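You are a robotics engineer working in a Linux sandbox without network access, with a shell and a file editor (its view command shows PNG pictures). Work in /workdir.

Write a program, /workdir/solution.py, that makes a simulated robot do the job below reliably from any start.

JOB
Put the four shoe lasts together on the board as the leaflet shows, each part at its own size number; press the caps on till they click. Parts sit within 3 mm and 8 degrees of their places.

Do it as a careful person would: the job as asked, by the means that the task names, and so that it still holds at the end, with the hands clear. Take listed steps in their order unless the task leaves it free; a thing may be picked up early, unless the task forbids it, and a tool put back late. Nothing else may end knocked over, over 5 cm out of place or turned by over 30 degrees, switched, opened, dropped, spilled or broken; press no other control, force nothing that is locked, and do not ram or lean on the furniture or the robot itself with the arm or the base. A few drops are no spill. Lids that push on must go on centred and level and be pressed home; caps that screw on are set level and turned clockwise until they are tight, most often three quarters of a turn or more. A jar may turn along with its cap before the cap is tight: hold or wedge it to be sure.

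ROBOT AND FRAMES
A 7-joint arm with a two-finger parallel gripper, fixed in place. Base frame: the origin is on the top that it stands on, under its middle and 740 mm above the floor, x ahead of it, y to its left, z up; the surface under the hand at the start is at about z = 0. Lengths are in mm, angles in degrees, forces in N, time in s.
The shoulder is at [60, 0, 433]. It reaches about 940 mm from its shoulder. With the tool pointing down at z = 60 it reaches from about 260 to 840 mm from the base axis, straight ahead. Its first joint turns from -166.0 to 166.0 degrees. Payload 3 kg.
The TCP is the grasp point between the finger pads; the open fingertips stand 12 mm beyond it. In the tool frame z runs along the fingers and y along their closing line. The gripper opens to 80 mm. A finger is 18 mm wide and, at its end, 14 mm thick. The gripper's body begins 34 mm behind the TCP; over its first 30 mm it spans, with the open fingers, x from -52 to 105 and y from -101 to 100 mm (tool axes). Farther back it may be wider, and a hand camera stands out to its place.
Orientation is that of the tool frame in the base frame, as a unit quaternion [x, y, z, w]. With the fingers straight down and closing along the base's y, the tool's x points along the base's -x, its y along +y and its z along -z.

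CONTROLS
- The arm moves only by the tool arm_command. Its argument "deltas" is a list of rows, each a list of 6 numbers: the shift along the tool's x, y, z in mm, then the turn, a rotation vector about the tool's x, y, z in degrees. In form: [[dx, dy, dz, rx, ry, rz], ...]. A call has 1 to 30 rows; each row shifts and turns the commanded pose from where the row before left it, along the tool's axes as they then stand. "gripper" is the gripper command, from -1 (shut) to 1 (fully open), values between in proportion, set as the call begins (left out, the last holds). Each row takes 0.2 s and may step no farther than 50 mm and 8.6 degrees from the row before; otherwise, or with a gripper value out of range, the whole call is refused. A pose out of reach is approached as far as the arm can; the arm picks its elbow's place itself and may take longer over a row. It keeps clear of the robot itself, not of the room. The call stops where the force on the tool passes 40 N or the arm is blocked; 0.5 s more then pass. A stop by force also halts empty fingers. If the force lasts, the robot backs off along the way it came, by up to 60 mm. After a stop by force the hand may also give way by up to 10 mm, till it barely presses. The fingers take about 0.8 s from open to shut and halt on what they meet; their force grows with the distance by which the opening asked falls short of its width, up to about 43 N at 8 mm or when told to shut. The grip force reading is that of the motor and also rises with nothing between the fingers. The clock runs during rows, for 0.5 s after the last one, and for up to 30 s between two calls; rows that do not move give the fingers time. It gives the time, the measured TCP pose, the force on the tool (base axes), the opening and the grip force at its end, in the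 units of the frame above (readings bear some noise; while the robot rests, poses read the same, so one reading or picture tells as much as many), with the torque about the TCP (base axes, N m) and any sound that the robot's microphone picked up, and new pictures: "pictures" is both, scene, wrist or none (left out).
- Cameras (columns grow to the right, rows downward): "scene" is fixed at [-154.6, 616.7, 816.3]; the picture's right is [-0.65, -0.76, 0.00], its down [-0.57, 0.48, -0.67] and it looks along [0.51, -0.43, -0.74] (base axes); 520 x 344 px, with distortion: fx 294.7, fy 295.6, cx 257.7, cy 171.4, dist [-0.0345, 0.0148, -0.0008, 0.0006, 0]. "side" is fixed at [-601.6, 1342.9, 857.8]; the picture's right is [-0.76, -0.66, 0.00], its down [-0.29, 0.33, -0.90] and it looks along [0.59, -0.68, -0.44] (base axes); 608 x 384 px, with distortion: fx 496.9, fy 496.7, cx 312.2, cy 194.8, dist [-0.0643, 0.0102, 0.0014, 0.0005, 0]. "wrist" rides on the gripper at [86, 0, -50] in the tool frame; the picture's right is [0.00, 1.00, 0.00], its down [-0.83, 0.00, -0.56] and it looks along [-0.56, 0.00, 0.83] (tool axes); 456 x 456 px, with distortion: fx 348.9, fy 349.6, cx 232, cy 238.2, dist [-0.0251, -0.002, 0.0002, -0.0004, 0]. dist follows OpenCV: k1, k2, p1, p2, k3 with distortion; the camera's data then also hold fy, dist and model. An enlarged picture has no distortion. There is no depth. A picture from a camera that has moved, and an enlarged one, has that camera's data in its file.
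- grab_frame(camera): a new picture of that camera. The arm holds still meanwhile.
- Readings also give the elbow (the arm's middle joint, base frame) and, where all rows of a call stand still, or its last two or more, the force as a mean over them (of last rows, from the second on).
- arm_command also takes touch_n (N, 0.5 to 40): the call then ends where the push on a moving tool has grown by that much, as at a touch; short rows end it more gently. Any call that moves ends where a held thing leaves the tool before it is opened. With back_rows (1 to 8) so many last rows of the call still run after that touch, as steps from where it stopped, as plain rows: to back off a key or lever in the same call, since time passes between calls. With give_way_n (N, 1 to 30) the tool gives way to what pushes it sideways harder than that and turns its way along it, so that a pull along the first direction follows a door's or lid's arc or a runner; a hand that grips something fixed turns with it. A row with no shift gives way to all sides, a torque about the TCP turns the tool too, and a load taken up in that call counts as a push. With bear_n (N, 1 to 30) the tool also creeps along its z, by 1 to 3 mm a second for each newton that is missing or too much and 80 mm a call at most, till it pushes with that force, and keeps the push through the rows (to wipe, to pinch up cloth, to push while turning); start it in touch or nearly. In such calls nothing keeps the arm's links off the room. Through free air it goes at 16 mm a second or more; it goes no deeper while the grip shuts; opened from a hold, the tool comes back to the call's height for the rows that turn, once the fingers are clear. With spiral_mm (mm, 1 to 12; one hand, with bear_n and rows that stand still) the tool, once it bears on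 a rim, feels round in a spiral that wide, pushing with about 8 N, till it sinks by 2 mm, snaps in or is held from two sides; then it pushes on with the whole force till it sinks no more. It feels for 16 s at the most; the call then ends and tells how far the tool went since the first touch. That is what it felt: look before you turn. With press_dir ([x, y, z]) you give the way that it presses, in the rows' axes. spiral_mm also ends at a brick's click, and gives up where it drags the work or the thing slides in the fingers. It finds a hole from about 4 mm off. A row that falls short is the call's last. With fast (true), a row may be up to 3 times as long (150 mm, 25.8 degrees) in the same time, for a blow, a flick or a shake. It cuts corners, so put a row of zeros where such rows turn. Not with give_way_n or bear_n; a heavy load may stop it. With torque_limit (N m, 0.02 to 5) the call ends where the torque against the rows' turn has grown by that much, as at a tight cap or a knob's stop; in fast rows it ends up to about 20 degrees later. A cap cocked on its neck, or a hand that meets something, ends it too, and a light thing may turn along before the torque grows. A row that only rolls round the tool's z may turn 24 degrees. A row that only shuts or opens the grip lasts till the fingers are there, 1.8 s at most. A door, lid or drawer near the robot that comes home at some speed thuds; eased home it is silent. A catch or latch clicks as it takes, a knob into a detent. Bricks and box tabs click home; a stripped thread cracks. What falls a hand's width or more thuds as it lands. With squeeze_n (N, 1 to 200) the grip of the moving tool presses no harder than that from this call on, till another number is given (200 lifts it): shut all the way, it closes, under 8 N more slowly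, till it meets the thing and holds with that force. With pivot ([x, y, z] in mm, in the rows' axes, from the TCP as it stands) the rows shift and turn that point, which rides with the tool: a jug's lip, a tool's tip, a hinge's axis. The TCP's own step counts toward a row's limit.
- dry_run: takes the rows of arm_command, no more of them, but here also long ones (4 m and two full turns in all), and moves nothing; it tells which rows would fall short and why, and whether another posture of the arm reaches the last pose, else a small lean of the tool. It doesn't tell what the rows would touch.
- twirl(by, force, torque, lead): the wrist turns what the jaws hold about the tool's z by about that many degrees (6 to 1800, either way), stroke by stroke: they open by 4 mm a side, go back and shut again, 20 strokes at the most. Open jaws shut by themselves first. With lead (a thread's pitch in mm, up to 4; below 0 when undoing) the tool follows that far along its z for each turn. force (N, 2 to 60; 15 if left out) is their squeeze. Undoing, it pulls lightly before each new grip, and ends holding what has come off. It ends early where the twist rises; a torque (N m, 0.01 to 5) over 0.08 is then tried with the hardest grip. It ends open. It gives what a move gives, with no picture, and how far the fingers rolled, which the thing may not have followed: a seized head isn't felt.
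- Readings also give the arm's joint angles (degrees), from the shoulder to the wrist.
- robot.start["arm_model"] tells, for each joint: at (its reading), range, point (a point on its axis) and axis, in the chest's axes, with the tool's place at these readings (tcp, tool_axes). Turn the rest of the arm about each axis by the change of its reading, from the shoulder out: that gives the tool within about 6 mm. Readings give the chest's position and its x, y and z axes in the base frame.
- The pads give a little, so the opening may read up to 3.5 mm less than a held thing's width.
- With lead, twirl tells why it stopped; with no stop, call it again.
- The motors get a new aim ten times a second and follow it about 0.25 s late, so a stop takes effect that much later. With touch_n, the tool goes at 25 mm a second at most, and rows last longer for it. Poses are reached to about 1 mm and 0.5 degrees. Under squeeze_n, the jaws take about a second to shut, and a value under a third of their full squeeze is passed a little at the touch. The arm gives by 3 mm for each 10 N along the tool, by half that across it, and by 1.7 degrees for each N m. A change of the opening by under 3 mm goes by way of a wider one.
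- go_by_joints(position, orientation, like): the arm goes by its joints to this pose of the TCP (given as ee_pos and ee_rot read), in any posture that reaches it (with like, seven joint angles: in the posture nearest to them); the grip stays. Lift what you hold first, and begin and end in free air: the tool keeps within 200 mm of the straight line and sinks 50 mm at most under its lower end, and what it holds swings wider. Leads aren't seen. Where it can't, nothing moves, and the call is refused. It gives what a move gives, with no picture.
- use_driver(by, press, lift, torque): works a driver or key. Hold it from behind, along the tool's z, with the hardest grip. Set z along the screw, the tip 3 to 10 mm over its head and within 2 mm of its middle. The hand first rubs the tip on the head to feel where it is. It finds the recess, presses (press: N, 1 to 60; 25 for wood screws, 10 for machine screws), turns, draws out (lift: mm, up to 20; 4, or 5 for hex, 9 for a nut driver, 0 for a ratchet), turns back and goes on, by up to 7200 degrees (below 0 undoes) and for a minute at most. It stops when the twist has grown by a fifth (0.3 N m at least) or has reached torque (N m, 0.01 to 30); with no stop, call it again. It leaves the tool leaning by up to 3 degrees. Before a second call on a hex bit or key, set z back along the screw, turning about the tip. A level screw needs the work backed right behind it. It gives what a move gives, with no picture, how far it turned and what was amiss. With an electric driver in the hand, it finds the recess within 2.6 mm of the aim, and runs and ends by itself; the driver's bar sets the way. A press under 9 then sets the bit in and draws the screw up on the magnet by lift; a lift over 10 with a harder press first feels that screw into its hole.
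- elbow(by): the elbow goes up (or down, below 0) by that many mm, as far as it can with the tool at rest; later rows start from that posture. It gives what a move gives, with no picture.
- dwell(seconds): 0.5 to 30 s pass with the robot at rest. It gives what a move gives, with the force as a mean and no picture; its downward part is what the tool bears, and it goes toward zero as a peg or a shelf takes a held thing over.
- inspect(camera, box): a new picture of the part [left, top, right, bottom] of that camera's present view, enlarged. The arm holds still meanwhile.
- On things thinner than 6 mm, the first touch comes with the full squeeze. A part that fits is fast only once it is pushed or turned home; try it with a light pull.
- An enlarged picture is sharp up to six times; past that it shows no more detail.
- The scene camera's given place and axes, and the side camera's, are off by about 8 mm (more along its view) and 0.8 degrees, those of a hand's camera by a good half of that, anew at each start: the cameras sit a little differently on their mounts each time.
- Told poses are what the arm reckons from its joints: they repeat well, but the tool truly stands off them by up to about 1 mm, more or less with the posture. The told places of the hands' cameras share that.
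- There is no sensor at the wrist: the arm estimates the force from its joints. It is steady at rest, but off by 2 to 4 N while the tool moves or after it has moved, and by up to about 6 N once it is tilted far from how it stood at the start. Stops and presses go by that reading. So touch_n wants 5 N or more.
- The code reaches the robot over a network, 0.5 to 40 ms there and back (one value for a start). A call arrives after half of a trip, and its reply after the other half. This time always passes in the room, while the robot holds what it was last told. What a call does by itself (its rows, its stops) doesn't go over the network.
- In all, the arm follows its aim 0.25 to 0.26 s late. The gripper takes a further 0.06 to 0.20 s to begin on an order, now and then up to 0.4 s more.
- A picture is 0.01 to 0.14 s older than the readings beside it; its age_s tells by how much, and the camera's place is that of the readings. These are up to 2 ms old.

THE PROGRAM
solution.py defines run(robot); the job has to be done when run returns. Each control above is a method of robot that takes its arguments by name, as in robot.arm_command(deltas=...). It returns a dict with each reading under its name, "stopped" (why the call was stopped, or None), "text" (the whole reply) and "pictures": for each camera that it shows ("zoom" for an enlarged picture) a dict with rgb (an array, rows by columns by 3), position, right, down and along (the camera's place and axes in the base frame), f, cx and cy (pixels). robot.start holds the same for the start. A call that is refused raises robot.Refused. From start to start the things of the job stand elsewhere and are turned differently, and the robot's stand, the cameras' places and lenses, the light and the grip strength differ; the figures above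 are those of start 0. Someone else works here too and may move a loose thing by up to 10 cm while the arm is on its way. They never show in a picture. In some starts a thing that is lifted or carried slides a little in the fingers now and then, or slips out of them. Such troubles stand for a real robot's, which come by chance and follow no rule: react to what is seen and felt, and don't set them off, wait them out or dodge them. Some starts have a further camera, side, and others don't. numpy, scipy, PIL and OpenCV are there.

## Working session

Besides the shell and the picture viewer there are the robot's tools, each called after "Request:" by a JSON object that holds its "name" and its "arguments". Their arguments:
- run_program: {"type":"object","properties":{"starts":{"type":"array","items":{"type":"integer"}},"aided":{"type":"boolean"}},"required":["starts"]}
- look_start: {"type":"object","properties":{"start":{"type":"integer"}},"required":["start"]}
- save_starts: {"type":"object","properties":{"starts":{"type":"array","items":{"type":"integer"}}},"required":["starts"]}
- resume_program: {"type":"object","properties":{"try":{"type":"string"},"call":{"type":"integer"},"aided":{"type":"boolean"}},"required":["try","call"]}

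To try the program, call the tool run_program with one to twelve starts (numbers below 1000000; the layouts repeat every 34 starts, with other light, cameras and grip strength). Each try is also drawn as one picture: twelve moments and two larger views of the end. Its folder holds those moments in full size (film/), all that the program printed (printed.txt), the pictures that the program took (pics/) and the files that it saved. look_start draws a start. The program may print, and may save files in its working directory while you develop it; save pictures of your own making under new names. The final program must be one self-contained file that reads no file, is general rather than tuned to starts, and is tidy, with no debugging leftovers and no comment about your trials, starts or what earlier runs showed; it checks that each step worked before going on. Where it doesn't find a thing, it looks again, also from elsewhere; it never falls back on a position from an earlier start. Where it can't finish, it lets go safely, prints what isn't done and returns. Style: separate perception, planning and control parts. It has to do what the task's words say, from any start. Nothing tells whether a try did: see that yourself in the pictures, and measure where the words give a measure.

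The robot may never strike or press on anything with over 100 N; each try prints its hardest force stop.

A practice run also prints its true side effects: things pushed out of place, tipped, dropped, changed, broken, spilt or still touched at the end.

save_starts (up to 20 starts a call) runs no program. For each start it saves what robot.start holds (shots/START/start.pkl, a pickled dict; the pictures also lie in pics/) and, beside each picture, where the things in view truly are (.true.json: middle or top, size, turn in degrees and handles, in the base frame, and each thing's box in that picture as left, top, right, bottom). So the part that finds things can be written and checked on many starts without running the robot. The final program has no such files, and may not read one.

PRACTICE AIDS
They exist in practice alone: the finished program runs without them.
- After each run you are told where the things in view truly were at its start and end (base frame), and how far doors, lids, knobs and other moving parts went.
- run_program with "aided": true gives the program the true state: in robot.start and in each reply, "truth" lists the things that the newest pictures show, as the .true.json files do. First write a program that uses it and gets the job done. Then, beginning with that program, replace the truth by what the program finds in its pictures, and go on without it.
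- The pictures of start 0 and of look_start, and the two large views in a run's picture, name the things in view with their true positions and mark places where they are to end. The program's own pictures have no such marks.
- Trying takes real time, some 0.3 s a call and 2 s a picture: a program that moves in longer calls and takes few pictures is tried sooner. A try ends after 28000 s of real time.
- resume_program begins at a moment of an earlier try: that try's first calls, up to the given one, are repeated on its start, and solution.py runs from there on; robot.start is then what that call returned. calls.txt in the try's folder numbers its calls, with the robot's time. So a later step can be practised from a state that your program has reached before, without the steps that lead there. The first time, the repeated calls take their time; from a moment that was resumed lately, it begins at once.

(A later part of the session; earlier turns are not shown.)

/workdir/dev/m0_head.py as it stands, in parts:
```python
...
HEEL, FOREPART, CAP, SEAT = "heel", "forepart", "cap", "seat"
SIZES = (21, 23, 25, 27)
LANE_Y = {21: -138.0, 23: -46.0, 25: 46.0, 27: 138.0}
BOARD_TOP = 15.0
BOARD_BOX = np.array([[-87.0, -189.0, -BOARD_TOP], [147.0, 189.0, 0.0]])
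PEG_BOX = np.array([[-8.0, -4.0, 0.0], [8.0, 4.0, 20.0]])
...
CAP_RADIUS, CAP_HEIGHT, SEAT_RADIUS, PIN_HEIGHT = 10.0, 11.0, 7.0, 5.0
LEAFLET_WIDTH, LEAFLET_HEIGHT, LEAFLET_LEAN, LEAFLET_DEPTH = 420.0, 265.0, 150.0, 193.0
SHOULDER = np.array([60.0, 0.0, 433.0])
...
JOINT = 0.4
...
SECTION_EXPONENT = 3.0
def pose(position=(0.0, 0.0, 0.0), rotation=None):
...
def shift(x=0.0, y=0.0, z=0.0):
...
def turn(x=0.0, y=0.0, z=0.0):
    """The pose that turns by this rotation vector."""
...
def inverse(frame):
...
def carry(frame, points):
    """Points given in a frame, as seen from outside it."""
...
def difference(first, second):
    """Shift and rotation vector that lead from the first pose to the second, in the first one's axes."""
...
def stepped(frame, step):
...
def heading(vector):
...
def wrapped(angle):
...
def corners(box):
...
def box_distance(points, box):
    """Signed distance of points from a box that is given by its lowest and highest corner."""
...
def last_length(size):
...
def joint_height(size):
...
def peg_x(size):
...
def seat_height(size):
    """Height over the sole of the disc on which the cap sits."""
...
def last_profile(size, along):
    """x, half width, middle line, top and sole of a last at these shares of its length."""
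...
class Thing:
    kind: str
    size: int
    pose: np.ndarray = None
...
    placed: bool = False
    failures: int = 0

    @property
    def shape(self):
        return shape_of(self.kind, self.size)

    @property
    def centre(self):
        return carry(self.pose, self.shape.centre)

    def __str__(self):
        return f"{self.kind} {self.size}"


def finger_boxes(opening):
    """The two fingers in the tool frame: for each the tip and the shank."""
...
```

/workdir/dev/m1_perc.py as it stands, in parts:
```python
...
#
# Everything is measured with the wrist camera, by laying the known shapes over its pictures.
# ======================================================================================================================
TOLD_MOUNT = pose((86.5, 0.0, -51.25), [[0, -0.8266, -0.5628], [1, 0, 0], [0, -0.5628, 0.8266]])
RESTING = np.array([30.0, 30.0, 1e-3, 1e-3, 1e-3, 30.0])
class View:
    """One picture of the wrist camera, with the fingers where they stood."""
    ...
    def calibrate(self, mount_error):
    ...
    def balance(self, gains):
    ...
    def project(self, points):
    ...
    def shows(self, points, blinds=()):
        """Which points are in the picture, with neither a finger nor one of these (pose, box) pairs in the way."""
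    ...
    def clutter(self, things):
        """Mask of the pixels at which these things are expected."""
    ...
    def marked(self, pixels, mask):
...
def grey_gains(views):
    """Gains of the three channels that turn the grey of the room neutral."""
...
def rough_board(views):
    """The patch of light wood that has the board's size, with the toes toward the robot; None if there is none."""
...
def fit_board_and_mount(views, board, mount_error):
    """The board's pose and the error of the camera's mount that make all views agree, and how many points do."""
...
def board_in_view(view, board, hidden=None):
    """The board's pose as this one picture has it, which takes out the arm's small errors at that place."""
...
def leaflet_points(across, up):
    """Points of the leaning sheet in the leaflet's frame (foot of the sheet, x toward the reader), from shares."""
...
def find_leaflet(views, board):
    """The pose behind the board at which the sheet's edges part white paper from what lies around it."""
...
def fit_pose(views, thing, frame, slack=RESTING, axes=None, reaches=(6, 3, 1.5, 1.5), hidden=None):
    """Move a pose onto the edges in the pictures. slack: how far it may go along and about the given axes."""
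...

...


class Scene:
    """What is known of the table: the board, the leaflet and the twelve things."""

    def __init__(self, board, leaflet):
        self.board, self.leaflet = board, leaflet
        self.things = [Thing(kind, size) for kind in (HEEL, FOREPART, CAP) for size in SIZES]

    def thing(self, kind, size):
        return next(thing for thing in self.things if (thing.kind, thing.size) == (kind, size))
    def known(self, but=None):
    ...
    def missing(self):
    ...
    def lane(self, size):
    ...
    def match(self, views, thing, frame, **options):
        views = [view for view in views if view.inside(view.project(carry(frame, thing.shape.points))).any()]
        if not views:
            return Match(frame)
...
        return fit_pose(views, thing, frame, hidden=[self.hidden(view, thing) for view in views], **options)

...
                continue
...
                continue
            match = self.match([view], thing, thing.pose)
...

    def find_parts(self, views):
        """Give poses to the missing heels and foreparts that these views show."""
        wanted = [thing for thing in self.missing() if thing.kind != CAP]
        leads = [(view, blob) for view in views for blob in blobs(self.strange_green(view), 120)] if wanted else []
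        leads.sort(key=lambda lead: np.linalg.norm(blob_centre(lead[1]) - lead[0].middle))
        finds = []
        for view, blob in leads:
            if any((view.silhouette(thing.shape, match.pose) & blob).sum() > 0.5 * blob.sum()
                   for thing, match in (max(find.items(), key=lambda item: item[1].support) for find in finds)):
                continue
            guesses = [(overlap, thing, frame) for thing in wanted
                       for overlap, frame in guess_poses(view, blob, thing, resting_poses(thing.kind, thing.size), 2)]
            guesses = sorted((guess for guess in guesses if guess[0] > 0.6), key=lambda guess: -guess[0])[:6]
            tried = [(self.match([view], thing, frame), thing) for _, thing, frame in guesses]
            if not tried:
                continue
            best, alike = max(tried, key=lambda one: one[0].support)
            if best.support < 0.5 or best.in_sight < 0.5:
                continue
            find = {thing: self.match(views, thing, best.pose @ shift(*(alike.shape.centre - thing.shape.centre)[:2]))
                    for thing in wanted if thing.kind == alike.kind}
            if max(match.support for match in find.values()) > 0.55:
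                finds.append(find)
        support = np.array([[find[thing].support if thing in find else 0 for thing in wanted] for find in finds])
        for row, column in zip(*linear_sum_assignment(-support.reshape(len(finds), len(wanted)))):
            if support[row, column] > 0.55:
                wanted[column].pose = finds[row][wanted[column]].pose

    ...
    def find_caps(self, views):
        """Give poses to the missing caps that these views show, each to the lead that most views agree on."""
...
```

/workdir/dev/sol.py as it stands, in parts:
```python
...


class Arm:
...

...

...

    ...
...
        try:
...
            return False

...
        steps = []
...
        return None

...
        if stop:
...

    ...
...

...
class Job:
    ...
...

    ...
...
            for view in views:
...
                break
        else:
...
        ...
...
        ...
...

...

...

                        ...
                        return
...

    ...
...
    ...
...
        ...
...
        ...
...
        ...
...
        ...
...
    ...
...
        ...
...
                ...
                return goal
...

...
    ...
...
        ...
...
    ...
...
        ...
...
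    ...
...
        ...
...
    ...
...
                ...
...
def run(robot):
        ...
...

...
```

```bash
cd /workdir && cat > dev/m2_plan.py <<'E'


# ======================================================================================================================
# Planning
#
# A grasp is the tool's pose in the frame of the thing. A path is a list of tool poses.
# ======================================================================================================================

OPEN = 80.0
STAND_OFF = 100.0
TWIST_MIDDLE = 45.0
HAND_BOXES = [np.array(box, float) for box in (
    [[-21, -101, -150], [21, 101, -34]],    # palm, with the handle and the cable behind it
    [[-52, -18, -82], [-21, 18, -43]],      # block on the palm
    [[72, -13, -85], [110, 13, -50]],       # camera
    [[21, -13, -99], [82, 13, -68]],        # its stalk
    [[-48, -48, -290], [48, 48, -100]])]    # flange
WRIST_BOX = np.array([[0.0, -70.0, -290.0], [150.0, 70.0, -150.0]])
STAND_BOX = np.array([[-200.0, -135.0, 70.0], [140.0, 215.0, 100.0]])
POST_BOX = np.array([[-190.0, 145.0, 100.0], [-140.0, 195.0, 800.0]])


def pointing_down(yaw, pitch=0.0):
    """The tool with its camera looking toward yaw; with pitch above 0 the fingertips lead that way too."""
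    return turn(z=yaw) @ turn(y=180.0 - pitch)


def yaw_of(tool):
    return heading(tool[:3, 1]) - 90.0


def bearing(tool):
    return heading(tool[:3, 3] - SHOULDER)


def twist_of(tool, near=TWIST_MIDDLE):
    """How far the wrist is wound: the tool's yaw against its bearing from the shoulder."""
    return near + wrapped(yaw_of(tool) - bearing(tool) - near)


def wrist_frame(tool):
    """The tool frame turned about its z so that x points to the side from which the forearm comes."""
    return tool @ turn(z=heading(carry(inverse(tool), SHOULDER + [0, 0, 250])))


def within_reach(tool):
    """A quick estimate, to be confirmed by the robot's own dry run."""
    return 212 < np.linalg.norm(carry(wrist_frame(tool), [88.0, 0.0, -207.0]) - SHOULDER) < 719


def box_points(box, spacing):
    counts = np.ceil(np.ptp(box, axis=0) / spacing).astype(int) + 1
    return np.array(list(itertools.product(*(np.linspace(*ends, n) for ends, n in zip(box.T, counts)))))


def line(start, goal, count):
    """The poses of a straight move, without its start."""
    step = difference(start, goal)
    return [stepped(start, step * share) for share in np.linspace(0, 1, count + 1)[1:]]


class Obstacles:
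    """All that the hand and its load must keep clear of, as points with a margin each."""

    def __init__(self, scene, without=None, margin=3.0):
        sheet = leaflet_points(np.linspace(-0.5, 0.5, 29)[:, None], np.linspace(0, 1, 21)).reshape(-1, 3)
        strut = box_points(np.array([[-LEAFLET_DEPTH, -20.0, 0.0], [-LEAFLET_LEAN + 30, 20.0, 200.0]]), 20)
        groups = [(carry(scene.leaflet, np.vstack([sheet, strut])), 18.0),
                  (box_points(STAND_BOX, 15), 7.0), (box_points(POST_BOX, 25), 20.0)]
        groups += [(carry(scene.lane(size) @ shift(x=peg_x(size)), corners(PEG_BOX)), margin) for size in SIZES]
        groups += [(carry(thing.pose, thing.shape.points), margin) for thing in scene.known(but=without)]
        self.points = np.vstack([points for points, _ in groups])
        self.margins = np.concatenate([np.full(len(points), room) for points, room in groups])
        self.to_board = inverse(scene.board)
        self.wall = carry(self.to_board @ scene.leaflet, [-LEAFLET_DEPTH, 0.0, 0.0])[0]

    def _gap(self, frame, box):
        near = np.linalg.norm(self.points - carry(frame, box.mean(axis=0)), axis=1) < np.linalg.norm(np.ptp(box, axis=0)) / 2 + 60
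        distances = box_distance(carry(inverse(frame), self.points[near]), box) - self.margins[near]
        return min(distances.min(initial=40.0), carry(self.to_board @ frame, corners(box))[:, 0].min() - self.wall - 12.0)

    def clearance(self, tool, opening, load=None):
        """The least room (mm) beyond the margins that the hand has. load: a held thing's pose in the tool and its box."""
        boxes = finger_boxes(opening) + HAND_BOXES
        outline = carry(self.to_board @ tool, np.vstack([corners(box) for box in boxes]))
        gaps = [self._gap(tool, box) for box in boxes] + [self._gap(wrist_frame(tool), WRIST_BOX)]
        gaps += [outline[:, 2].min() + BOARD_TOP - 1.0, box_distance(outline, BOARD_BOX).min() - 1.0]
        if load:
            gaps.append(self._gap(tool @ load[0], load[1]))
        return min(gaps)


def swings(start, goal, twist):
    """Paths round the shoulder from start to goal, the most direct one first. twist: the wrist's at the start."""
    def place(tool, wound):
        return np.array([bearing(tool), np.linalg.norm((tool[:3, 3] - SHOULDER)[:2]), tool[2, 3], wound])

    first, last = place(start, twist_of(start, twist)), place(goal, twist_of(goal))
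    leans = [turn(z=-yaw_of(tool)) @ pose(rotation=tool[:3, :3]) for tool in (start, goal)]
    lean = difference(*leans)

    def tool_at(station):
        angle, radius, height, wound, share = station
        position = SHOULDER[:2] + radius * np.array([np.cos(np.radians(angle)), np.sin(np.radians(angle))])
        return shift(*position, height) @ turn(z=angle + wound) @ stepped(leans[0], lean * share)

    for height, radii in itertools.product((0, 170, 230, 310, 390), ((0, 900), (330, 900), (330, 500), (330, 380))):
        ends = [np.r_[end[0], np.clip(end[1], *radii), max(end[2], height), end[3], share]
                for end, share in ((first, 0), (last, 1))]
        path = []
        for one, other in itertools.pairwise([np.r_[first, 0], *ends, np.r_[last, 1]]):
            span = other - one
            length = np.linalg.norm([np.radians(span[0]) * max(one[1], other[1]), span[1], span[2]])
            angle = np.hypot(span[0] + span[3], np.linalg.norm(lean[3:]) * span[4])
            count = int(np.ceil(max(length / 44, angle / 8) - 1e-6))
            path += [tool_at(one + span * (k + 1) / count) for k in range(count)]
        yield path or [goal]


def routes(start, goal, twist, obstacles, opening, load=None):
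    """Those swings that are within reach and have room all the way."""
    needed = min(0.0, *(obstacles.clearance(tool, opening, load) for tool in (start, goal))) - 1.0
    for path in swings(start, goal, twist):
        if all(within_reach(tool) for tool in path[1:-1]) and \
                all(obstacles.clearance(tool, opening, load) >= needed for tool in path):
            yield path


@dataclass
class Grasp:
    """A way to hold a thing. One that fits serves for assembling it, the others only for moving it."""
    tool: np.ndarray
    opening: float
    width: float
    cost: float
    fits: bool = True


def pinch(position, yaw, pitch, depth):
    """The tool that meets a position with the point of its pads that lies depth beyond the TCP."""
    return shift(*position) @ pointing_down(yaw, pitch) @ shift(z=-depth)


def grasps_of(thing):
    """All grasps of a thing as it lies."""
    if thing.kind == CAP:
        return [Grasp(pinch((0, 0, 2.2 + 9 * abs(np.sin(np.radians(pitch)))), yaw, pitch, 12.0) @
                      shift(x=-7 * np.sin(np.radians(pitch))), 40.0, 2 * CAP_RADIUS, abs(pitch) / 10)
                for yaw in range(0, 360, 10) for pitch in (0, -15, 15, -30, 30, -42, 42, -55, 55)]
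    height = joint_height(thing.size)
    if thing.kind == HEEL:
        spots = [(-0.19 * last_length(thing.size), height - 27, 0), (-0.19 * last_length(thing.size), height - 20, 1.5),
                 (-13.0, height - 25, 2)]
    else:
        spots = [(11.5, 0.55 * height, 0), (35.0, 12.0, 3)]
    grasps = []
    for (x, z, cost), yaw, pitch in itertools.product(spots, (0, 180), (0, -15, 15, -30, 30)):
        _, half, _, top, _ = last_profile(thing.size, np.array([JOINT + x / last_length(thing.size)]))
        width = 2 * half[0] * (1 - (z / top[0]) ** SECTION_EXPONENT) ** (1 / SECTION_EXPONENT)
        camera_at_joint = (yaw == 180) == (thing.kind == HEEL)
        fits = thing.kind == HEEL or (camera_at_joint and x < 20 and pitch >= 0)
        for room in (18.0, 9.0):
            grasps.append(Grasp(pinch((x, 0, z), yaw, pitch, 12.0), min(OPEN, 2 * half[0] + room + 2), width,
                                cost + abs(pitch) / 10 + 2 * (not camera_at_joint) + (room < 18), fits))
    return grasps


def backed_off(tool):
    return tool @ shift(z=-STAND_OFF)


def winding_cost(tool):
    """Grows toward the ends of the wrist's turn."""
    return max(0.0, abs(twist_of(tool) - TWIST_MIDDLE) - 150) / 15


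def approachable(tool, opening, obstacles):
    """Whether the hand can go straight in to this pose from its stand-off."""
    way = [tool] + line(tool, backed_off(tool), 4)
    return all(map(within_reach, way)) and all(obstacles.clearance(step, opening) >= 0 for step in way)


def goal_of(scene, thing):
    """Where a thing is to end."""
    if thing.kind == HEEL:
        return scene.lane(thing.size)
    heel = scene.thing(HEEL, thing.size).pose
    if thing.kind == FOREPART:
        return heel @ shift(x=0.8)
    return heel @ shift(peg_x(thing.size), 0, seat_height(thing.size))


def cap_goals(scene, cap, tool_in_cap):
    """The goal of a held cap, turned about its pin in the ways that suit the hand best."""
    for yaw in (180, 0, 135, 225, 90, 270):
        yield goal_of(scene, cap) @ turn(z=yaw - yaw_of(tool_in_cap))


def pick_plans(scene, thing, fitting):
    """Grasps with which the thing can be taken and, if fitting is asked for, assembled; the best one first."""
    obstacles = Obstacles(scene, without=thing)

    def cost(grasp):
        tool = thing.pose @ grasp.tool
        return grasp.cost + winding_cost(tool) + abs(twist_of(tool)) / 400 * (thing.kind == CAP)

    for grasp in sorted((grasp for grasp in grasps_of(thing) if grasp.fits or not fitting), key=cost):
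        if not approachable(thing.pose @ grasp.tool, grasp.opening, obstacles):
            continue
        goals = cap_goals(scene, thing, grasp.tool) if thing.kind == CAP else [goal_of(scene, thing)]
        if not fitting or thing.kind == CAP or any(
                approachable(goal @ grasp.tool, grasp.width + 10, obstacles) for goal in goals):
            yield grasp


def viewpoints(point, distance, yaws=range(0, 360, 30)):
    """Tool poses from which the camera has a point in the middle of its picture, the handiest first."""
    tools = []
    for yaw, pitch in itertools.product(yaws, (-15, 0, -30)):
        camera = pointing_down(yaw, pitch) @ TOLD_MOUNT
        tool = shift(*(point - distance * camera[:3, 2] - camera[:3, 3])) @ pointing_down(yaw, pitch)
        tools.append((abs(twist_of(tool)) / 30 + abs(pitch + 10) / 10, tool))
    return [tool for _, tool in sorted(tools, key=lambda entry: entry[0]) if within_reach(tool)]


def sweep(radius, pitch, bearings):
    """Tool poses high over the table, in an arc round the shoulder."""
    return [shift(*SHOULDER[:2], 460) @ turn(z=angle) @ shift(x=radius) @ pointing_down(0, pitch) for angle in bearings]
E
cat > dev/m3_ctrl.py <<'E'


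# ======================================================================================================================
# Control
# ======================================================================================================================

IN_HAND = np.array([3.0, 0.5, 3.0, 0.7, 6.0, 0.7])
ATTEMPTS = 6


class Trouble(Exception):
    """A step did not work."""


class Arm:
    """Moves, grips and looks. Keeps track of the commanded pose, since the robot takes steps relative to it."""

    def __init__(self, robot):
        self.robot = robot
        self.mount_error, self.gains = np.zeros(6), np.ones(3)
        self._read(robot.start)
        self.aim = self.pose

    def _read(self, reply):
        self.reply = reply
        self.pose = pose(reply["ee_pos"], Rotation.from_quat(reply["ee_rot"]).as_matrix())
        self.opening, self.joints = reply["width"], reply["joint angles"]

    @property
    def twist(self):
        return twist_of(self.pose, np.clip(-self.joints[6], -100, 190))

    def _rows(self, path):
        return [difference(one, other).tolist() for one, other in itertools.pairwise([self.aim] + path)]

    def reaches(self, path):
        stride = int(np.ceil(len(path) / 29))
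        try:
            return "every row is in reach" in self.robot.dry_run(deltas=self._rows(path[::-stride][::-1]))["text"]
        except self.robot.Refused:
            return False

    def follow(self, path, **options):
        """Go through the poses and settle. Returns why the arm stopped on the way, or None."""
        steps = []
        for one, other in itertools.pairwise([self.aim] + path):
            step = difference(one, other)
            steps += line(one, other, int(max(np.linalg.norm(step[:3]) / 49, np.linalg.norm(step[3:]) / 8.5)) + 1)
        steps.append(steps[-1])
        for first in range(0, len(steps), 30):
            part = steps[first:first + 30]
            self._read(self.robot.arm_command(deltas=self._rows(part), **options))
            self.aim = part[-1]
            if self.reply["stopped"] or "out of reach" in self.reply["text"]:
                self.aim = self.pose
                log("STOP", self.reply["text"].replace("\n", " | "))  #DEV
                return self.reply["stopped"] or "out of reach"
        return None

    def move(self, path, **options):
        stop = self.follow(path, **options)
        if stop:
            raise Trouble(f"the arm stopped: {stop}")

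    def grip(self, opening):
        self._read(self.robot.arm_command(deltas=[[0.0] * 6] * 2, gripper=2 * min(opening, OPEN) / OPEN - 1))

    def raise_elbow(self):
        """Undo the sideways swing that the elbow gathers in long moves."""
        if abs(self.joints[2]) > 25:
            self._read(self.robot.elbow(by=150))

    def look(self):
        view = View(self.robot.grab_frame(camera="wrist")["pictures"]["wrist"], self.opening)
        view.calibrate(self.mount_error)
        view.balance(self.gains)
        self.aim = self.pose = view.tool
        keep(self, view)  #DEV
        return view


class Job:
    def __init__(self, robot):
        self.arm = Arm(robot)
        self.scene = None
        self.held, self.in_hand = None, None

    # ---- Getting about -----------------------------------------------------------------------------------------------

    def route(self, goal, then=()):
        """A free path to the goal, from whose end the arm also reaches the further poses; None if there is none."""
        arm = self.arm
        load = (self.in_hand, self.held.shape.box) if self.held else None
        obstacles = Obstacles(self.scene, without=self.held, margin=10.0)
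        paths = routes(arm.pose, goal, arm.twist, obstacles, arm.opening, load)
        return next((path for path in itertools.islice(paths, 2) if arm.reaches(path + list(then))), None)

    def travel(self, path, **options):
        self.arm.move(path, **options)
        self.arm.raise_elbow()

    def look_at(self, point, distance, yaws=range(0, 360, 30)):
        obstacles = Obstacles(self.scene, margin=25.0)
        for tool in viewpoints(point, distance, yaws):
            path = obstacles.clearance(tool, OPEN) >= 0 and self.route(tool)
            if path:
                self.travel(path, gripper=1.0)
                return self.arm.look()
        return None

    # ---- Finding things ----------------------------------------------------------------------------------------------

    def survey(self):
        """Sweep the table from high up, find the board and the leaflet, and calibrate the camera on the board."""
        arm = self.arm
        arm.move([shift(z=460 - arm.pose[2, 3]) @ arm.pose], gripper=1.0)
        side = 1 if bearing(arm.pose) < 0 else -1
        views, board = [], None
        for radius, pitch, bearings in ((385, -20, range(-120, 121, 40)), (385, -5, range(100, -101, -40))):
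            for tool in sweep(radius, pitch, side * np.array(bearings)):
                arm.follow(next(swings(arm.pose, tool, arm.twist)))
                views.append(arm.look())
            arm.gains = grey_gains(views)
            for view in views:
                view.balance(arm.gains)
            board = rough_board(views)
            if board is not None:
                break
        else:
            raise Trouble("the board was not found")
        board, arm.mount_error, _ = fit_board_and_mount(views, board, arm.mount_error)
        self.scene = Scene(board, find_leaflet(views, board))
        self.scene.find_parts(views)
        ahead = heading(board[:3, 0]) + 180
        for yaw in (180, 90, 0):
            views.append(self.look_at(carry(board, [10.0, 0.0, 0.0]), 310, ahead + yaw + np.array([0, -20, 20])))
        views = [view for view in views if view]
        board, arm.mount_error, agreeing = fit_board_and_mount(views, board, arm.mount_error)
        log("mount", arm.mount_error, agreeing, len(views), board[:2, 3], heading(board[:, 0]))  #DEV
        if agreeing < 600:
            raise Trouble("the outlines on the board were not recognised")
        self.scene = Scene(board, find_leaflet(views, board))
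        self.scene.find_parts(views)
        self.scene.find_caps(views)
        log("missing", [str(t) for t in self.scene.missing()])  #DEV

    def search(self, thing, near=None):
        """Look for a missing thing: first near the given point, then all over the table."""
        scene = self.scene

        def found(view):
            if view:
                scene.update(view)
            return thing.pose is not None

        if near is not None:
            for distance, yaws in ((380, range(0, 360, 30)), (330, heading(near) + np.arange(70, 291, 20))):
                if found(self.look_at(near, distance, yaws)):
                    return
        side = 1 if bearing(self.arm.pose) < 0 else -1
        for radius, pitch, bearings in ((385, -38, range(-120, 121, 40)), (400, -10, range(125, -126, -25))):
            for tool in sweep(radius, pitch, side * np.array(bearings)):
                path = self.route(tool)
                if path:
                    self.travel(path, gripper=1.0)
                    if found(self.arm.look()):
                        return
        raise Trouble("it was not found")

    # ---- Taking and letting go ---------------------------------------------------------------------------------------

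    def choose_grasp(self, thing, fitting):
        """The best grasp that the arm reaches, and the path to its stand-off."""
        for grasp in itertools.islice(pick_plans(self.scene, thing, fitting), 40):
            tool = thing.pose @ grasp.tool
            path = self.route(backed_off(tool), line(backed_off(tool), tool, 2))
            if path:
                return grasp, path
        return None, None

    def take(self, thing, grasp, path):
        arm, scene = self.arm, self.scene
        planned = thing.pose
        log("take", thing, thing.pose[:3, 3], "cost", grasp.cost, "twist", twist_of(thing.pose @ grasp.tool))  #DEV
        self.travel(path, gripper=2 * grasp.opening / OPEN - 1)
        scene.update(arm.look())
        if thing.pose is None or np.abs(difference(planned, thing.pose)).max() > 12:
            raise Trouble("it is no longer where it was")
        log(" hover", difference(planned, thing.pose), arm.joints)  #DEV
        tool = thing.pose @ grasp.tool
        if Obstacles(scene, without=thing, margin=0.5).clearance(tool, grasp.opening) < -1:
            raise Trouble("something is in the way")
        arm.move([backed_off(tool), tool @ shift(z=-65)])
        arm.move([tool], touch_n=12)
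        view = arm.look()
        match = scene.match([view], thing, thing.pose, reaches=(4, 2, 1.5))
        log(" at grasp", difference(thing.pose, match.pose), match.support, match.in_sight, difference(tool, arm.pose))  #DEV
        if match.support < 0.35:
            raise Trouble("it is not between the fingers")
        thing.pose = match.pose
        arm.grip(0.0)
        log(" width", arm.opening, grasp.width)  #DEV
        if not -5 < arm.opening - grasp.width < 4:
            raise Trouble("the fingers did not close on it")
        self.held, self.in_hand = thing, centred(inverse(arm.pose) @ thing.pose, inverse(grasp.tool))
        arm.move([shift(z=10) @ tool, shift(z=10) @ backed_off(tool)])

    def feel_load(self, view):
        """Measure how the held thing sits in the fingers."""
        thing = self.held
        match = self.scene.match([view], thing, view.tool @ self.in_hand, slack=IN_HAND, axes=view.tool[:3, :3],
                                 reaches=(5, 2.5, 1.5, 1.5))
        log(" in hand", difference(view.tool @ self.in_hand, match.pose), match.support, match.in_sight, self.arm.opening)  #DEV
        if match.support < 0.45:
            raise Trouble("it has shifted in the fingers")
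        self.in_hand = inverse(view.tool) @ match.pose

    def holding(self, frame):
        """The tool pose that brings the held thing to this pose."""
        return frame @ inverse(self.in_hand)

    def bring(self, goals, hover):
        """Carry the held thing over the first of the goals that it can reach and down to hover (a pose from there)."""
        obstacles = Obstacles(self.scene, without=self.held, margin=1.0)
        for goal in goals:
            low, end = self.holding(goal @ hover), self.holding(goal)
            high = shift(z=max(0.0, 105 - (goal @ hover)[2, 3])) @ low
            if obstacles.clearance(end, self.arm.opening + 8) < -1:
                continue
            path = self.route(high, [low, end])
            if path:
                self.travel(path)
                self.arm.move([low])
                return goal
        raise Trouble("its place is out of reach")

    def release(self, frame):
        """Open, and back out from the thing that now has this pose."""
        arm = self.arm
        self.held.pose, self.held = frame, None
        arm.grip(arm.opening + 12)
        arm.move([backed_off(arm.pose)])

    # ---- The three steps of the leaflet ------------------------------------------------------------------------------

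    def fit_heel(self, heel):
        arm, scene = self.arm, self.scene
        hover = shift(z=PEG_BOX[1, 2] + 7)
        self.bring([goal_of(scene, heel)], hover)
        view = arm.look()
        self.feel_load(view)
        heel.pose = view.tool @ self.in_hand
        board = board_in_view(view, scene.board, view.clutter(scene.known()))
        log(" board", difference(scene.board, board), arm.joints)  #DEV
        goal = board @ shift(y=LANE_Y[heel.size])
        arm.move([self.holding(goal @ hover)])
        arm.follow([self.holding(goal @ shift(z=-1.0))], touch_n=12)
        self.feel_load(arm.look())
        log(" seated", difference(goal, arm.pose @ self.in_hand), arm.reply["contact_force"])  #DEV
        self.release(goal)
        self.confirm(heel, arm.look())

    def fit_forepart(self, forepart):
        arm, scene = self.arm, self.scene
        heel = scene.thing(HEEL, forepart.size)
        over = joint_height(forepart.size) + 3
        self.bring([goal_of(scene, forepart)], shift(22, 0, over))
        view = arm.look()
        forepart.pose = view.tool @ self.in_hand
        self.feel_load(view)
        match = scene.match([view], heel, heel.pose, reaches=(3, 1.5, 1.5))
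        log(" heel", difference(heel.pose, match.pose), match.support, match.in_sight, arm.joints)  #DEV
        heel.pose = match.pose
        goal = goal_of(scene, forepart)
        arm.move([self.holding(goal @ shift(z=over))])
        view = arm.look()
        log(" over", difference(goal @ shift(z=over), arm.pose @ self.in_hand))  #DEV
        arm.move([self.holding(goal @ shift(z=over))])
        arm.follow([self.holding(goal @ shift(z=over - 10))], touch_n=10)
        view = arm.look()
        self.feel_load(view)
        log(" entry", difference(goal, arm.pose @ self.in_hand), arm.reply["contact_force"])  #DEV
        arm.follow([self.holding(goal @ shift(z=-1.0))], touch_n=12)
        log(" seated", difference(goal, arm.pose @ self.in_hand), arm.reply["contact_force"])  #DEV
        self.release(goal)
        self.confirm(forepart, arm.look())

    def fit_cap(self, cap):
        arm, scene = self.arm, self.scene
        hover = shift(z=PIN_HEIGHT + 22)
        goal = self.bring(cap_goals(scene, cap, inverse(self.in_hand)), hover)
        view = arm.look()
        self.feel_load(view)
        match = scene.match([view], Thing(SEAT, cap.size), goal, slack=RESTING * [1, 1, 1, 1, 1, 1e-4], reaches=(3, 1.5, 1))
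        log(" seat", difference(goal, match.pose), match.support, match.in_sight)  #DEV
        goal = match.pose
        arm.move([self.holding(goal @ shift(z=PIN_HEIGHT + 3))])
        arm.follow([self.holding(goal @ shift(z=-12))], touch_n=30)
        log(" pressed", difference(goal, arm.pose @ self.in_hand), arm.reply["text"].replace("\n", " | "))  #DEV
        self.feel_load(arm.look())
        self.release(goal)
        self.confirm(cap, arm.look())

    def confirm(self, thing, view):
        """Check in a picture that the thing is at its place."""
        goal = thing.pose
        match = self.scene.match([view], thing, goal, reaches=(3, 1.5, 1.5))
        error = difference(goal, match.pose)
        log(" confirm", thing, error, match.support, match.in_sight)  #DEV
        thing.placed = match.support > 0.45 and np.linalg.norm(error[:2]) < 2.0
        if not thing.placed:
            raise Trouble("it does not sit at its place")
        thing.pose = match.pose

    # ---- The whole job -----------------------------------------------------------------------------------------------

    def assemble(self, thing, last_seen):
        if thing.pose is None:
            self.search(thing, last_seen)
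        grasp, path = self.choose_grasp(thing, fitting=True)
        if grasp is None:
            raise Trouble("no grasp reaches it")
        self.take(thing, grasp, path)
        {HEEL: self.fit_heel, FOREPART: self.fit_forepart, CAP: self.fit_cap}[thing.kind](thing)

    def recover(self):
        arm = self.arm
        if self.held:
            self.held.pose, self.held = None, None
        arm.grip(arm.opening + 15)
        arm.follow([shift(z=max(0.0, 170 - arm.pose[2, 3])) @ arm.pose])

    def work(self):
        self.survey()
        for thing in self.scene.things:
            while not thing.placed and thing.failures < 2:
                if thing.kind != HEEL and not self.scene.thing(HEEL, thing.size).placed:
                    break
                try:
                    self.assemble(thing, thing.last_seen)
                except Trouble as trouble:
                    print(f"{thing}: {trouble}")
                    log(f"TROUBLE {thing}: {trouble}")  #DEV
                    thing.failures += 1
                    self.recover()


def centred(measured, planned):
    """A thing's pose in the tool after the fingers have squared and centred it: only its slide along the pads stays."""
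    squared = planned.copy()
    squared[[0, 2], 3] = measured[[0, 2], 3] + 0 * planned[[0, 2], 3]
    return squared


def run(robot):
    job = Job(robot)
    try:
        job.work()
    except Trouble as trouble:
        print(trouble)
    finally:  #DEV
        dump(job)  #DEV
    left = [str(thing) for thing in job.scene.things if not thing.placed] if job.scene else ["everything"]
    print("Not done: " + ", ".join(left) if left else "All four lasts are together.")
E
cat > dev/m4_dev.py <<'E'


import pickle, time
_LOG = []; _VIEWS = []
def log(*a):
    with np.printoptions(precision=2, suppress=True, linewidth=200):
        _LOG.append(" ".join(f"{x:.2f}" if isinstance(x, float) else str(x) for x in a))
    open("log.txt", "a").write(_LOG[-1] + "\n")
_JOB = []
def keep(arm, view):
    import copy
    job = _JOB[0] if _JOB else None
    st = None
    if job and job.scene:
        st = dict(things=[(t.kind, t.size, t.pose, t.placed) for t in job.scene.things], board=job.scene.board, leaflet=job.scene.leaflet,
                  held=job.held and (job.held.kind, job.held.size), in_hand=job.in_hand)
    pic = dict(rgb=view.raw.astype(np.uint8), f=view.focal[0], fy=view.focal[1], cx=view.middle[0] + .5, cy=view.middle[1] + .5, dist=view.distortion,
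               position=view.told[:3, 3], right=view.told[:3, 0], down=view.told[:3, 1], along=view.told[:3, 2])
    _VIEWS.append(dict(pic=pic, opening=arm.opening, mount=arm.mount_error, gains=arm.gains, state=st, t=arm.reply["time"]))
    log(f"  [view {len(_VIEWS) - 1} t={arm.reply['time']}]")
def dump(job):
    pickle.dump(_VIEWS, open("views.pkl", "wb"))
_init = Job.__init__
def _new(self, robot):
    _init(self, robot); _JOB.append(self)
Job.__init__ = _new
E
python - <<'E'
s=open('dev/m0_head.py').read()
s=s.replace('''    placed: bool = False
''','''    last_seen: np.ndarray = None
    placed: bool = False
''')
open('dev/m0_head.py','w').write(s)
s=open('dev/m1_perc.py').read()
s=s.replace('''    def find_parts(self, views):''','''    def update(self, view):
        """Follow the loose things in a new picture, drop those that are gone, and look for the missing ones."""
        for thing in self.known():
            if thing.placed or view.shows(carry(thing.pose, thing.shape.points)).mean() < 0.6:
                continue
            behind = [other for other in self.known(but=thing) if other.kind != CAP]
            if thing.kind == CAP and view.marked(view.project(thing.centre[None]), view.clutter(behind))[0]:
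                continue
            match = self.match([view], thing, thing.pose, slack=slack_at_rest(thing))
            if match.in_sight > 0.45 and match.support > 0.5:
                thing.pose = match.pose
            elif match.in_sight > 0.45 and match.support < 0.35:
                thing.last_seen, thing.pose = thing.centre, None
        self.find_parts([view])
        self.find_caps([view])

    def find_parts(self, views):''')
s=s.replace('''class Scene:''','''def slack_at_rest(thing):
    return RESTING * [1, 1, 1, 1, 1, 1e-4 if thing.kind in (CAP, SEAT) else 1]


class Scene:''')
s=s.replace('''        return fit_pose(views, thing, frame, hidden=''','''        options.setdefault("slack", slack_at_rest(thing))
        return fit_pose(views, thing, frame, hidden=''')
s=s.replace(''', thing.pose, slack=slack_at_rest(thing))''',''', thing.pose)''')
open('dev/m1_perc.py','w').write(s)
E
cat > dev/build.sh <<'E'
cd /workdir; cat dev/m0_head.py dev/m1_perc.py dev/m2_plan.py dev/m3_ctrl.py dev/m4_dev.py > dev/sol.py
if [ "$1" = final ]; then cat dev/m0_head.py dev/m1_perc.py dev/m2_plan.py dev/m3_ctrl.py | grep -v '#DEV$' > solution.py; else cp dev/sol.py solution.py; fi
python -c "import sys; sys.path.insert(0,'dev'); import sol"
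E
sh dev/build.sh
cat > dev/p5.py <<'E'
import sys,time,pickle; sys.path.insert(0,'dev')
from sol import *
np.set_printoptions(suppress=True,linewidth=200,precision=2)
D=pickle.load(open('/tmp/sv.pkl','rb'))
for s,(V,b,lf,tr) in D.items():
    sc=Scene(b,lf); sc.find_parts(V); sc.find_caps(V); out=[]; t=time.time()
    for th in sc.things:
        if th.pose is None: out.append('-'); continue
        g=next(pick_plans(sc,th,True),None)
        if g is None:
            g=next(pick_plans(sc,th,False),None); out.append('MOVE' if g else 'NONE')
        else: out.append(f'{g.cost:.1f}')
        th.pose=goal_of(sc,th); th.placed=True
    print(s,out,round(time.time()-t,1))
E
python dev/p5.py
```

```text
0 ['0.0', '0.0', '0.0', '0.0', '0.0', '0.0', '0.0', 'MOVE', '0.0', '4.2', '0.0', '0.0'] 0.7
1 ['0.0', '0.0', 'MOVE', '1.5', '0.0', 'MOVE', '1.5', '1.5', '0.0', '0.0', '1.5', '0.0'] 0.5
2 ['0.0', '0.0', 'NONE', '0.0', '0.0', '0.0', '0.0', '0.0', '1.5', '0.0', '0.0', '0.0'] 0.6
3 ['0.0', 'MOVE', '0.0', '0.0', '1.5', '1.5', '1.5', '1.5', '0.0', '0.0', '3.0', '3.0'] 1.1
6 ['0.0', '0.0', '0.0', '0.0', '0.0', '1.5', '0.0', '0.0', '0.0', '0.0', '1.5', '0.0'] 0.4
9 ['0.0', '0.0', '0.0', '0.0', 'MOVE', '0.0', '0.0', '0.0', '0.0', '0.0', '0.0', '0.0'] 0.3
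11 ['0.0', '0.0', '0.0', '0.0', '0.0', '0.0', '1.5', '0.0', '0.0', '0.0', '0.0', '0.0'] 0.3
12 ['0.0', '0.0', '1.5', '0.0', 'MOVE', '1.5', '1.5', 'MOVE', '0.0', '0.0', '3.0', '0.0'] 0.4
17 ['0.0', '3.0', '2.0', '0.0', '0.0', '0.0', '0.0', '0.0', '3.0', '0.0', '0.0', '0.0'] 0.3
18 ['0.0', 'NONE', '0.0', '0.0', '0.0', '1.5', '0.0', '0.0', '-', '0.0', '0.0', '0.0'] 0.4
20 ['0.0', '0.0', '1.5', '0.0', '0.0', '0.0', 'NONE', '1.5', '0.0', '0.0', '0.0', '0.0'] 0.3
27 ['0.0', '0.0', '3.0', '0.0', '0.0', '0.0', '0.0', '1.5', '0.0', '0.0', '0.0', '0.0'] 0.3
```

Request:
{"name": "run_program", "arguments": {"starts": [6,11]}}

```text
start 6: the program ran to its end; ended at 324 s after 292 calls; force stops 0; side effects: none; picture: runs/010_start6/film.png
truly, at the start (base frame, mm): heel block middle [189.0, -335.0, 30.0], turned -95.0 degrees; last forepart middle [455.0, 173.0, 25.0], turned -108.0 degrees; heel block middle [294.0, 163.0, 32.0], turned -98.0 degrees; last forepart middle [389.0, -498.0, 27.0], turned -88.0 degrees; heel block middle [78.0, -487.0, 33.0], turned -133.0 degrees; last forepart middle [514.0, 387.0, 28.0], turned 62.0 degrees; heel block middle [264.0, 390.0, 35.0], turned -36.0 degrees; last forepart middle [386.0, -387.0, 30.0], turned 29.0 degrees; size cap middle [195.0, -436.0, 6.0], turned -74.0 degrees; size cap middle [571.0, -482.0, 6.0], turned 108.0 degrees; size cap middle [450.0, 279.0, 6.0], turned 34.0 degrees; leaflet middle [586.0, -166.0, 133.0], turned -94.0 degrees
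truly, at the end (base frame, mm): heel block middle [388.0, 68.0, 44.0], turned -89.0 degrees; last forepart middle [313.0, 65.0, 39.0], turned -91.0 degrees; heel block middle [390.0, -24.0, 46.0], turned -90.0 degrees; last forepart middle [389.0, -498.0, 27.0], turned -88.0 degrees; heel block middle [393.0, -116.0, 47.0], turned -90.0 degrees; last forepart middle [514.0, 387.0, 28.0], turned 62.0 degrees; heel block middle [397.0, -208.0, 49.0], turned -90.0 degrees; last forepart middle [290.0, -371.0, 30.0], turned 24.0 degrees; size cap middle [393.0, 68.0, 75.0], turned -86.0 degrees; size cap middle [396.0, -24.0, 78.0], turned -4.0 degrees; size cap middle [400.0, -116.0, 81.0], turned 78.0 degrees; size cap middle [404.0, -209.0, 85.0], turned 77.0 degrees; leaflet middle [586.0, -166.0, 133.0], turned -94.0 degrees
forepart 21: the arm stopped: stopped in row 4: the held thing left the tool; the commanded pose is now the measured one
forepart 21: it does not sit at its place
forepart 23: no grasp reaches it
forepart 23: no grasp reaches it
forepart 25: no grasp reaches it
forepart 25: no grasp reaches it
forepart 27: it is not between the fingers
forepart 27: it is no longer where it was
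cap 27: it has shifted in the fingers
cap 27: it has shifted in the fingers
Not done: forepart 21, forepart 23, forepart 25, forepart 27, cap 27

start 11: the program ran to its end; ended at 377 s after 305 calls; force stops 1, the hardest at 40 N; side effects: none; picture: runs/010_start11/film.png
truly, at the start (base frame, mm): heel block middle [34.0, -434.0, 30.0], turned 95.0 degrees; last forepart middle [483.0, 88.0, 25.0], turned -105.0 degrees; heel block middle [699.0, 4.0, 32.0], turned -135.0 degrees; last forepart middle [-11.0, -261.0, 27.0], turned -150.0 degrees; heel block middle [-122.0, -339.0, 33.0], turned 145.0 degrees; last forepart middle [662.0, -99.0, 28.0], turned 37.0 degrees; heel block middle [401.0, 331.0, 35.0], turned 174.0 degrees; last forepart middle [98.0, -572.0, 30.0], turned -28.0 degrees; size cap middle [403.0, 204.0, 6.0], turned -177.0 degrees; size cap middle [220.0, -521.0, 6.0], turned 141.0 degrees; size cap middle [159.0, -454.0, 6.0], turned -47.0 degrees; size cap middle [431.0, 165.0, 6.0], turned -111.0 degrees; leaflet middle [472.0, -333.0, 133.0], turned -138.0 degrees
truly, at the end (base frame, mm): heel block middle [464.0, -84.0, 44.0], turned -135.0 degrees; last forepart middle [402.0, -33.0, 39.0], turned -141.0 degrees; heel block middle [401.0, -152.0, 46.0], turned -135.0 degrees; last forepart middle [343.0, -94.0, 41.0], turned -145.0 degrees; heel block middle [338.0, -218.0, 47.0], turned -135.0 degrees; last forepart middle [273.0, -150.0, 42.0], turned -132.0 degrees; heel block middle [275.0, -286.0, 49.0], turned -137.0 degrees; last forepart middle [152.0, -291.0, 30.0], turned 33.0 degrees; size cap middle [467.0, -88.0, 75.0], turned 107.0 degrees; size cap middle [405.0, -157.0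, 78.0], turned -164.0 degrees; size cap middle [343.0, -223.0, 81.0], turned 7.0 degrees; size cap middle [431.0, 165.0, 6.0], turned -111.0 degrees
solution.py:423: RuntimeWarning: divide by zero encountered in divide
  stride = np.maximum(0.25 / scale, 0.15)
solution.py:425: RuntimeWarning: invalid value encountered in multiply
  scan = pixels[:, None] + steps[:, None] * (stride * across)[:, None]
solution.py:438: RuntimeWarning: invalid value encountered in multiply
  return np.flatnonzero(found), (pixels + offset[:, None] * stride * across)[found]
forepart 21: it does not sit at its place
forepart 21: it is no longer where it was
forepart 23: it does not sit at its place
forepart 23: it does not sit at its place
forepart 25: it does not sit at its place
forepart 25: it is no longer where it was
forepart 27: the arm stopped: stopped in row 7: the held thing left the tool; the commanded pose is now the measured one
forepart 27: no grasp reaches it
cap 27: it is not between the fingers
cap 27: it is not between the fingers
Not done: forepart 21, forepart 23, forepart 25, forepart 27, cap 27
```

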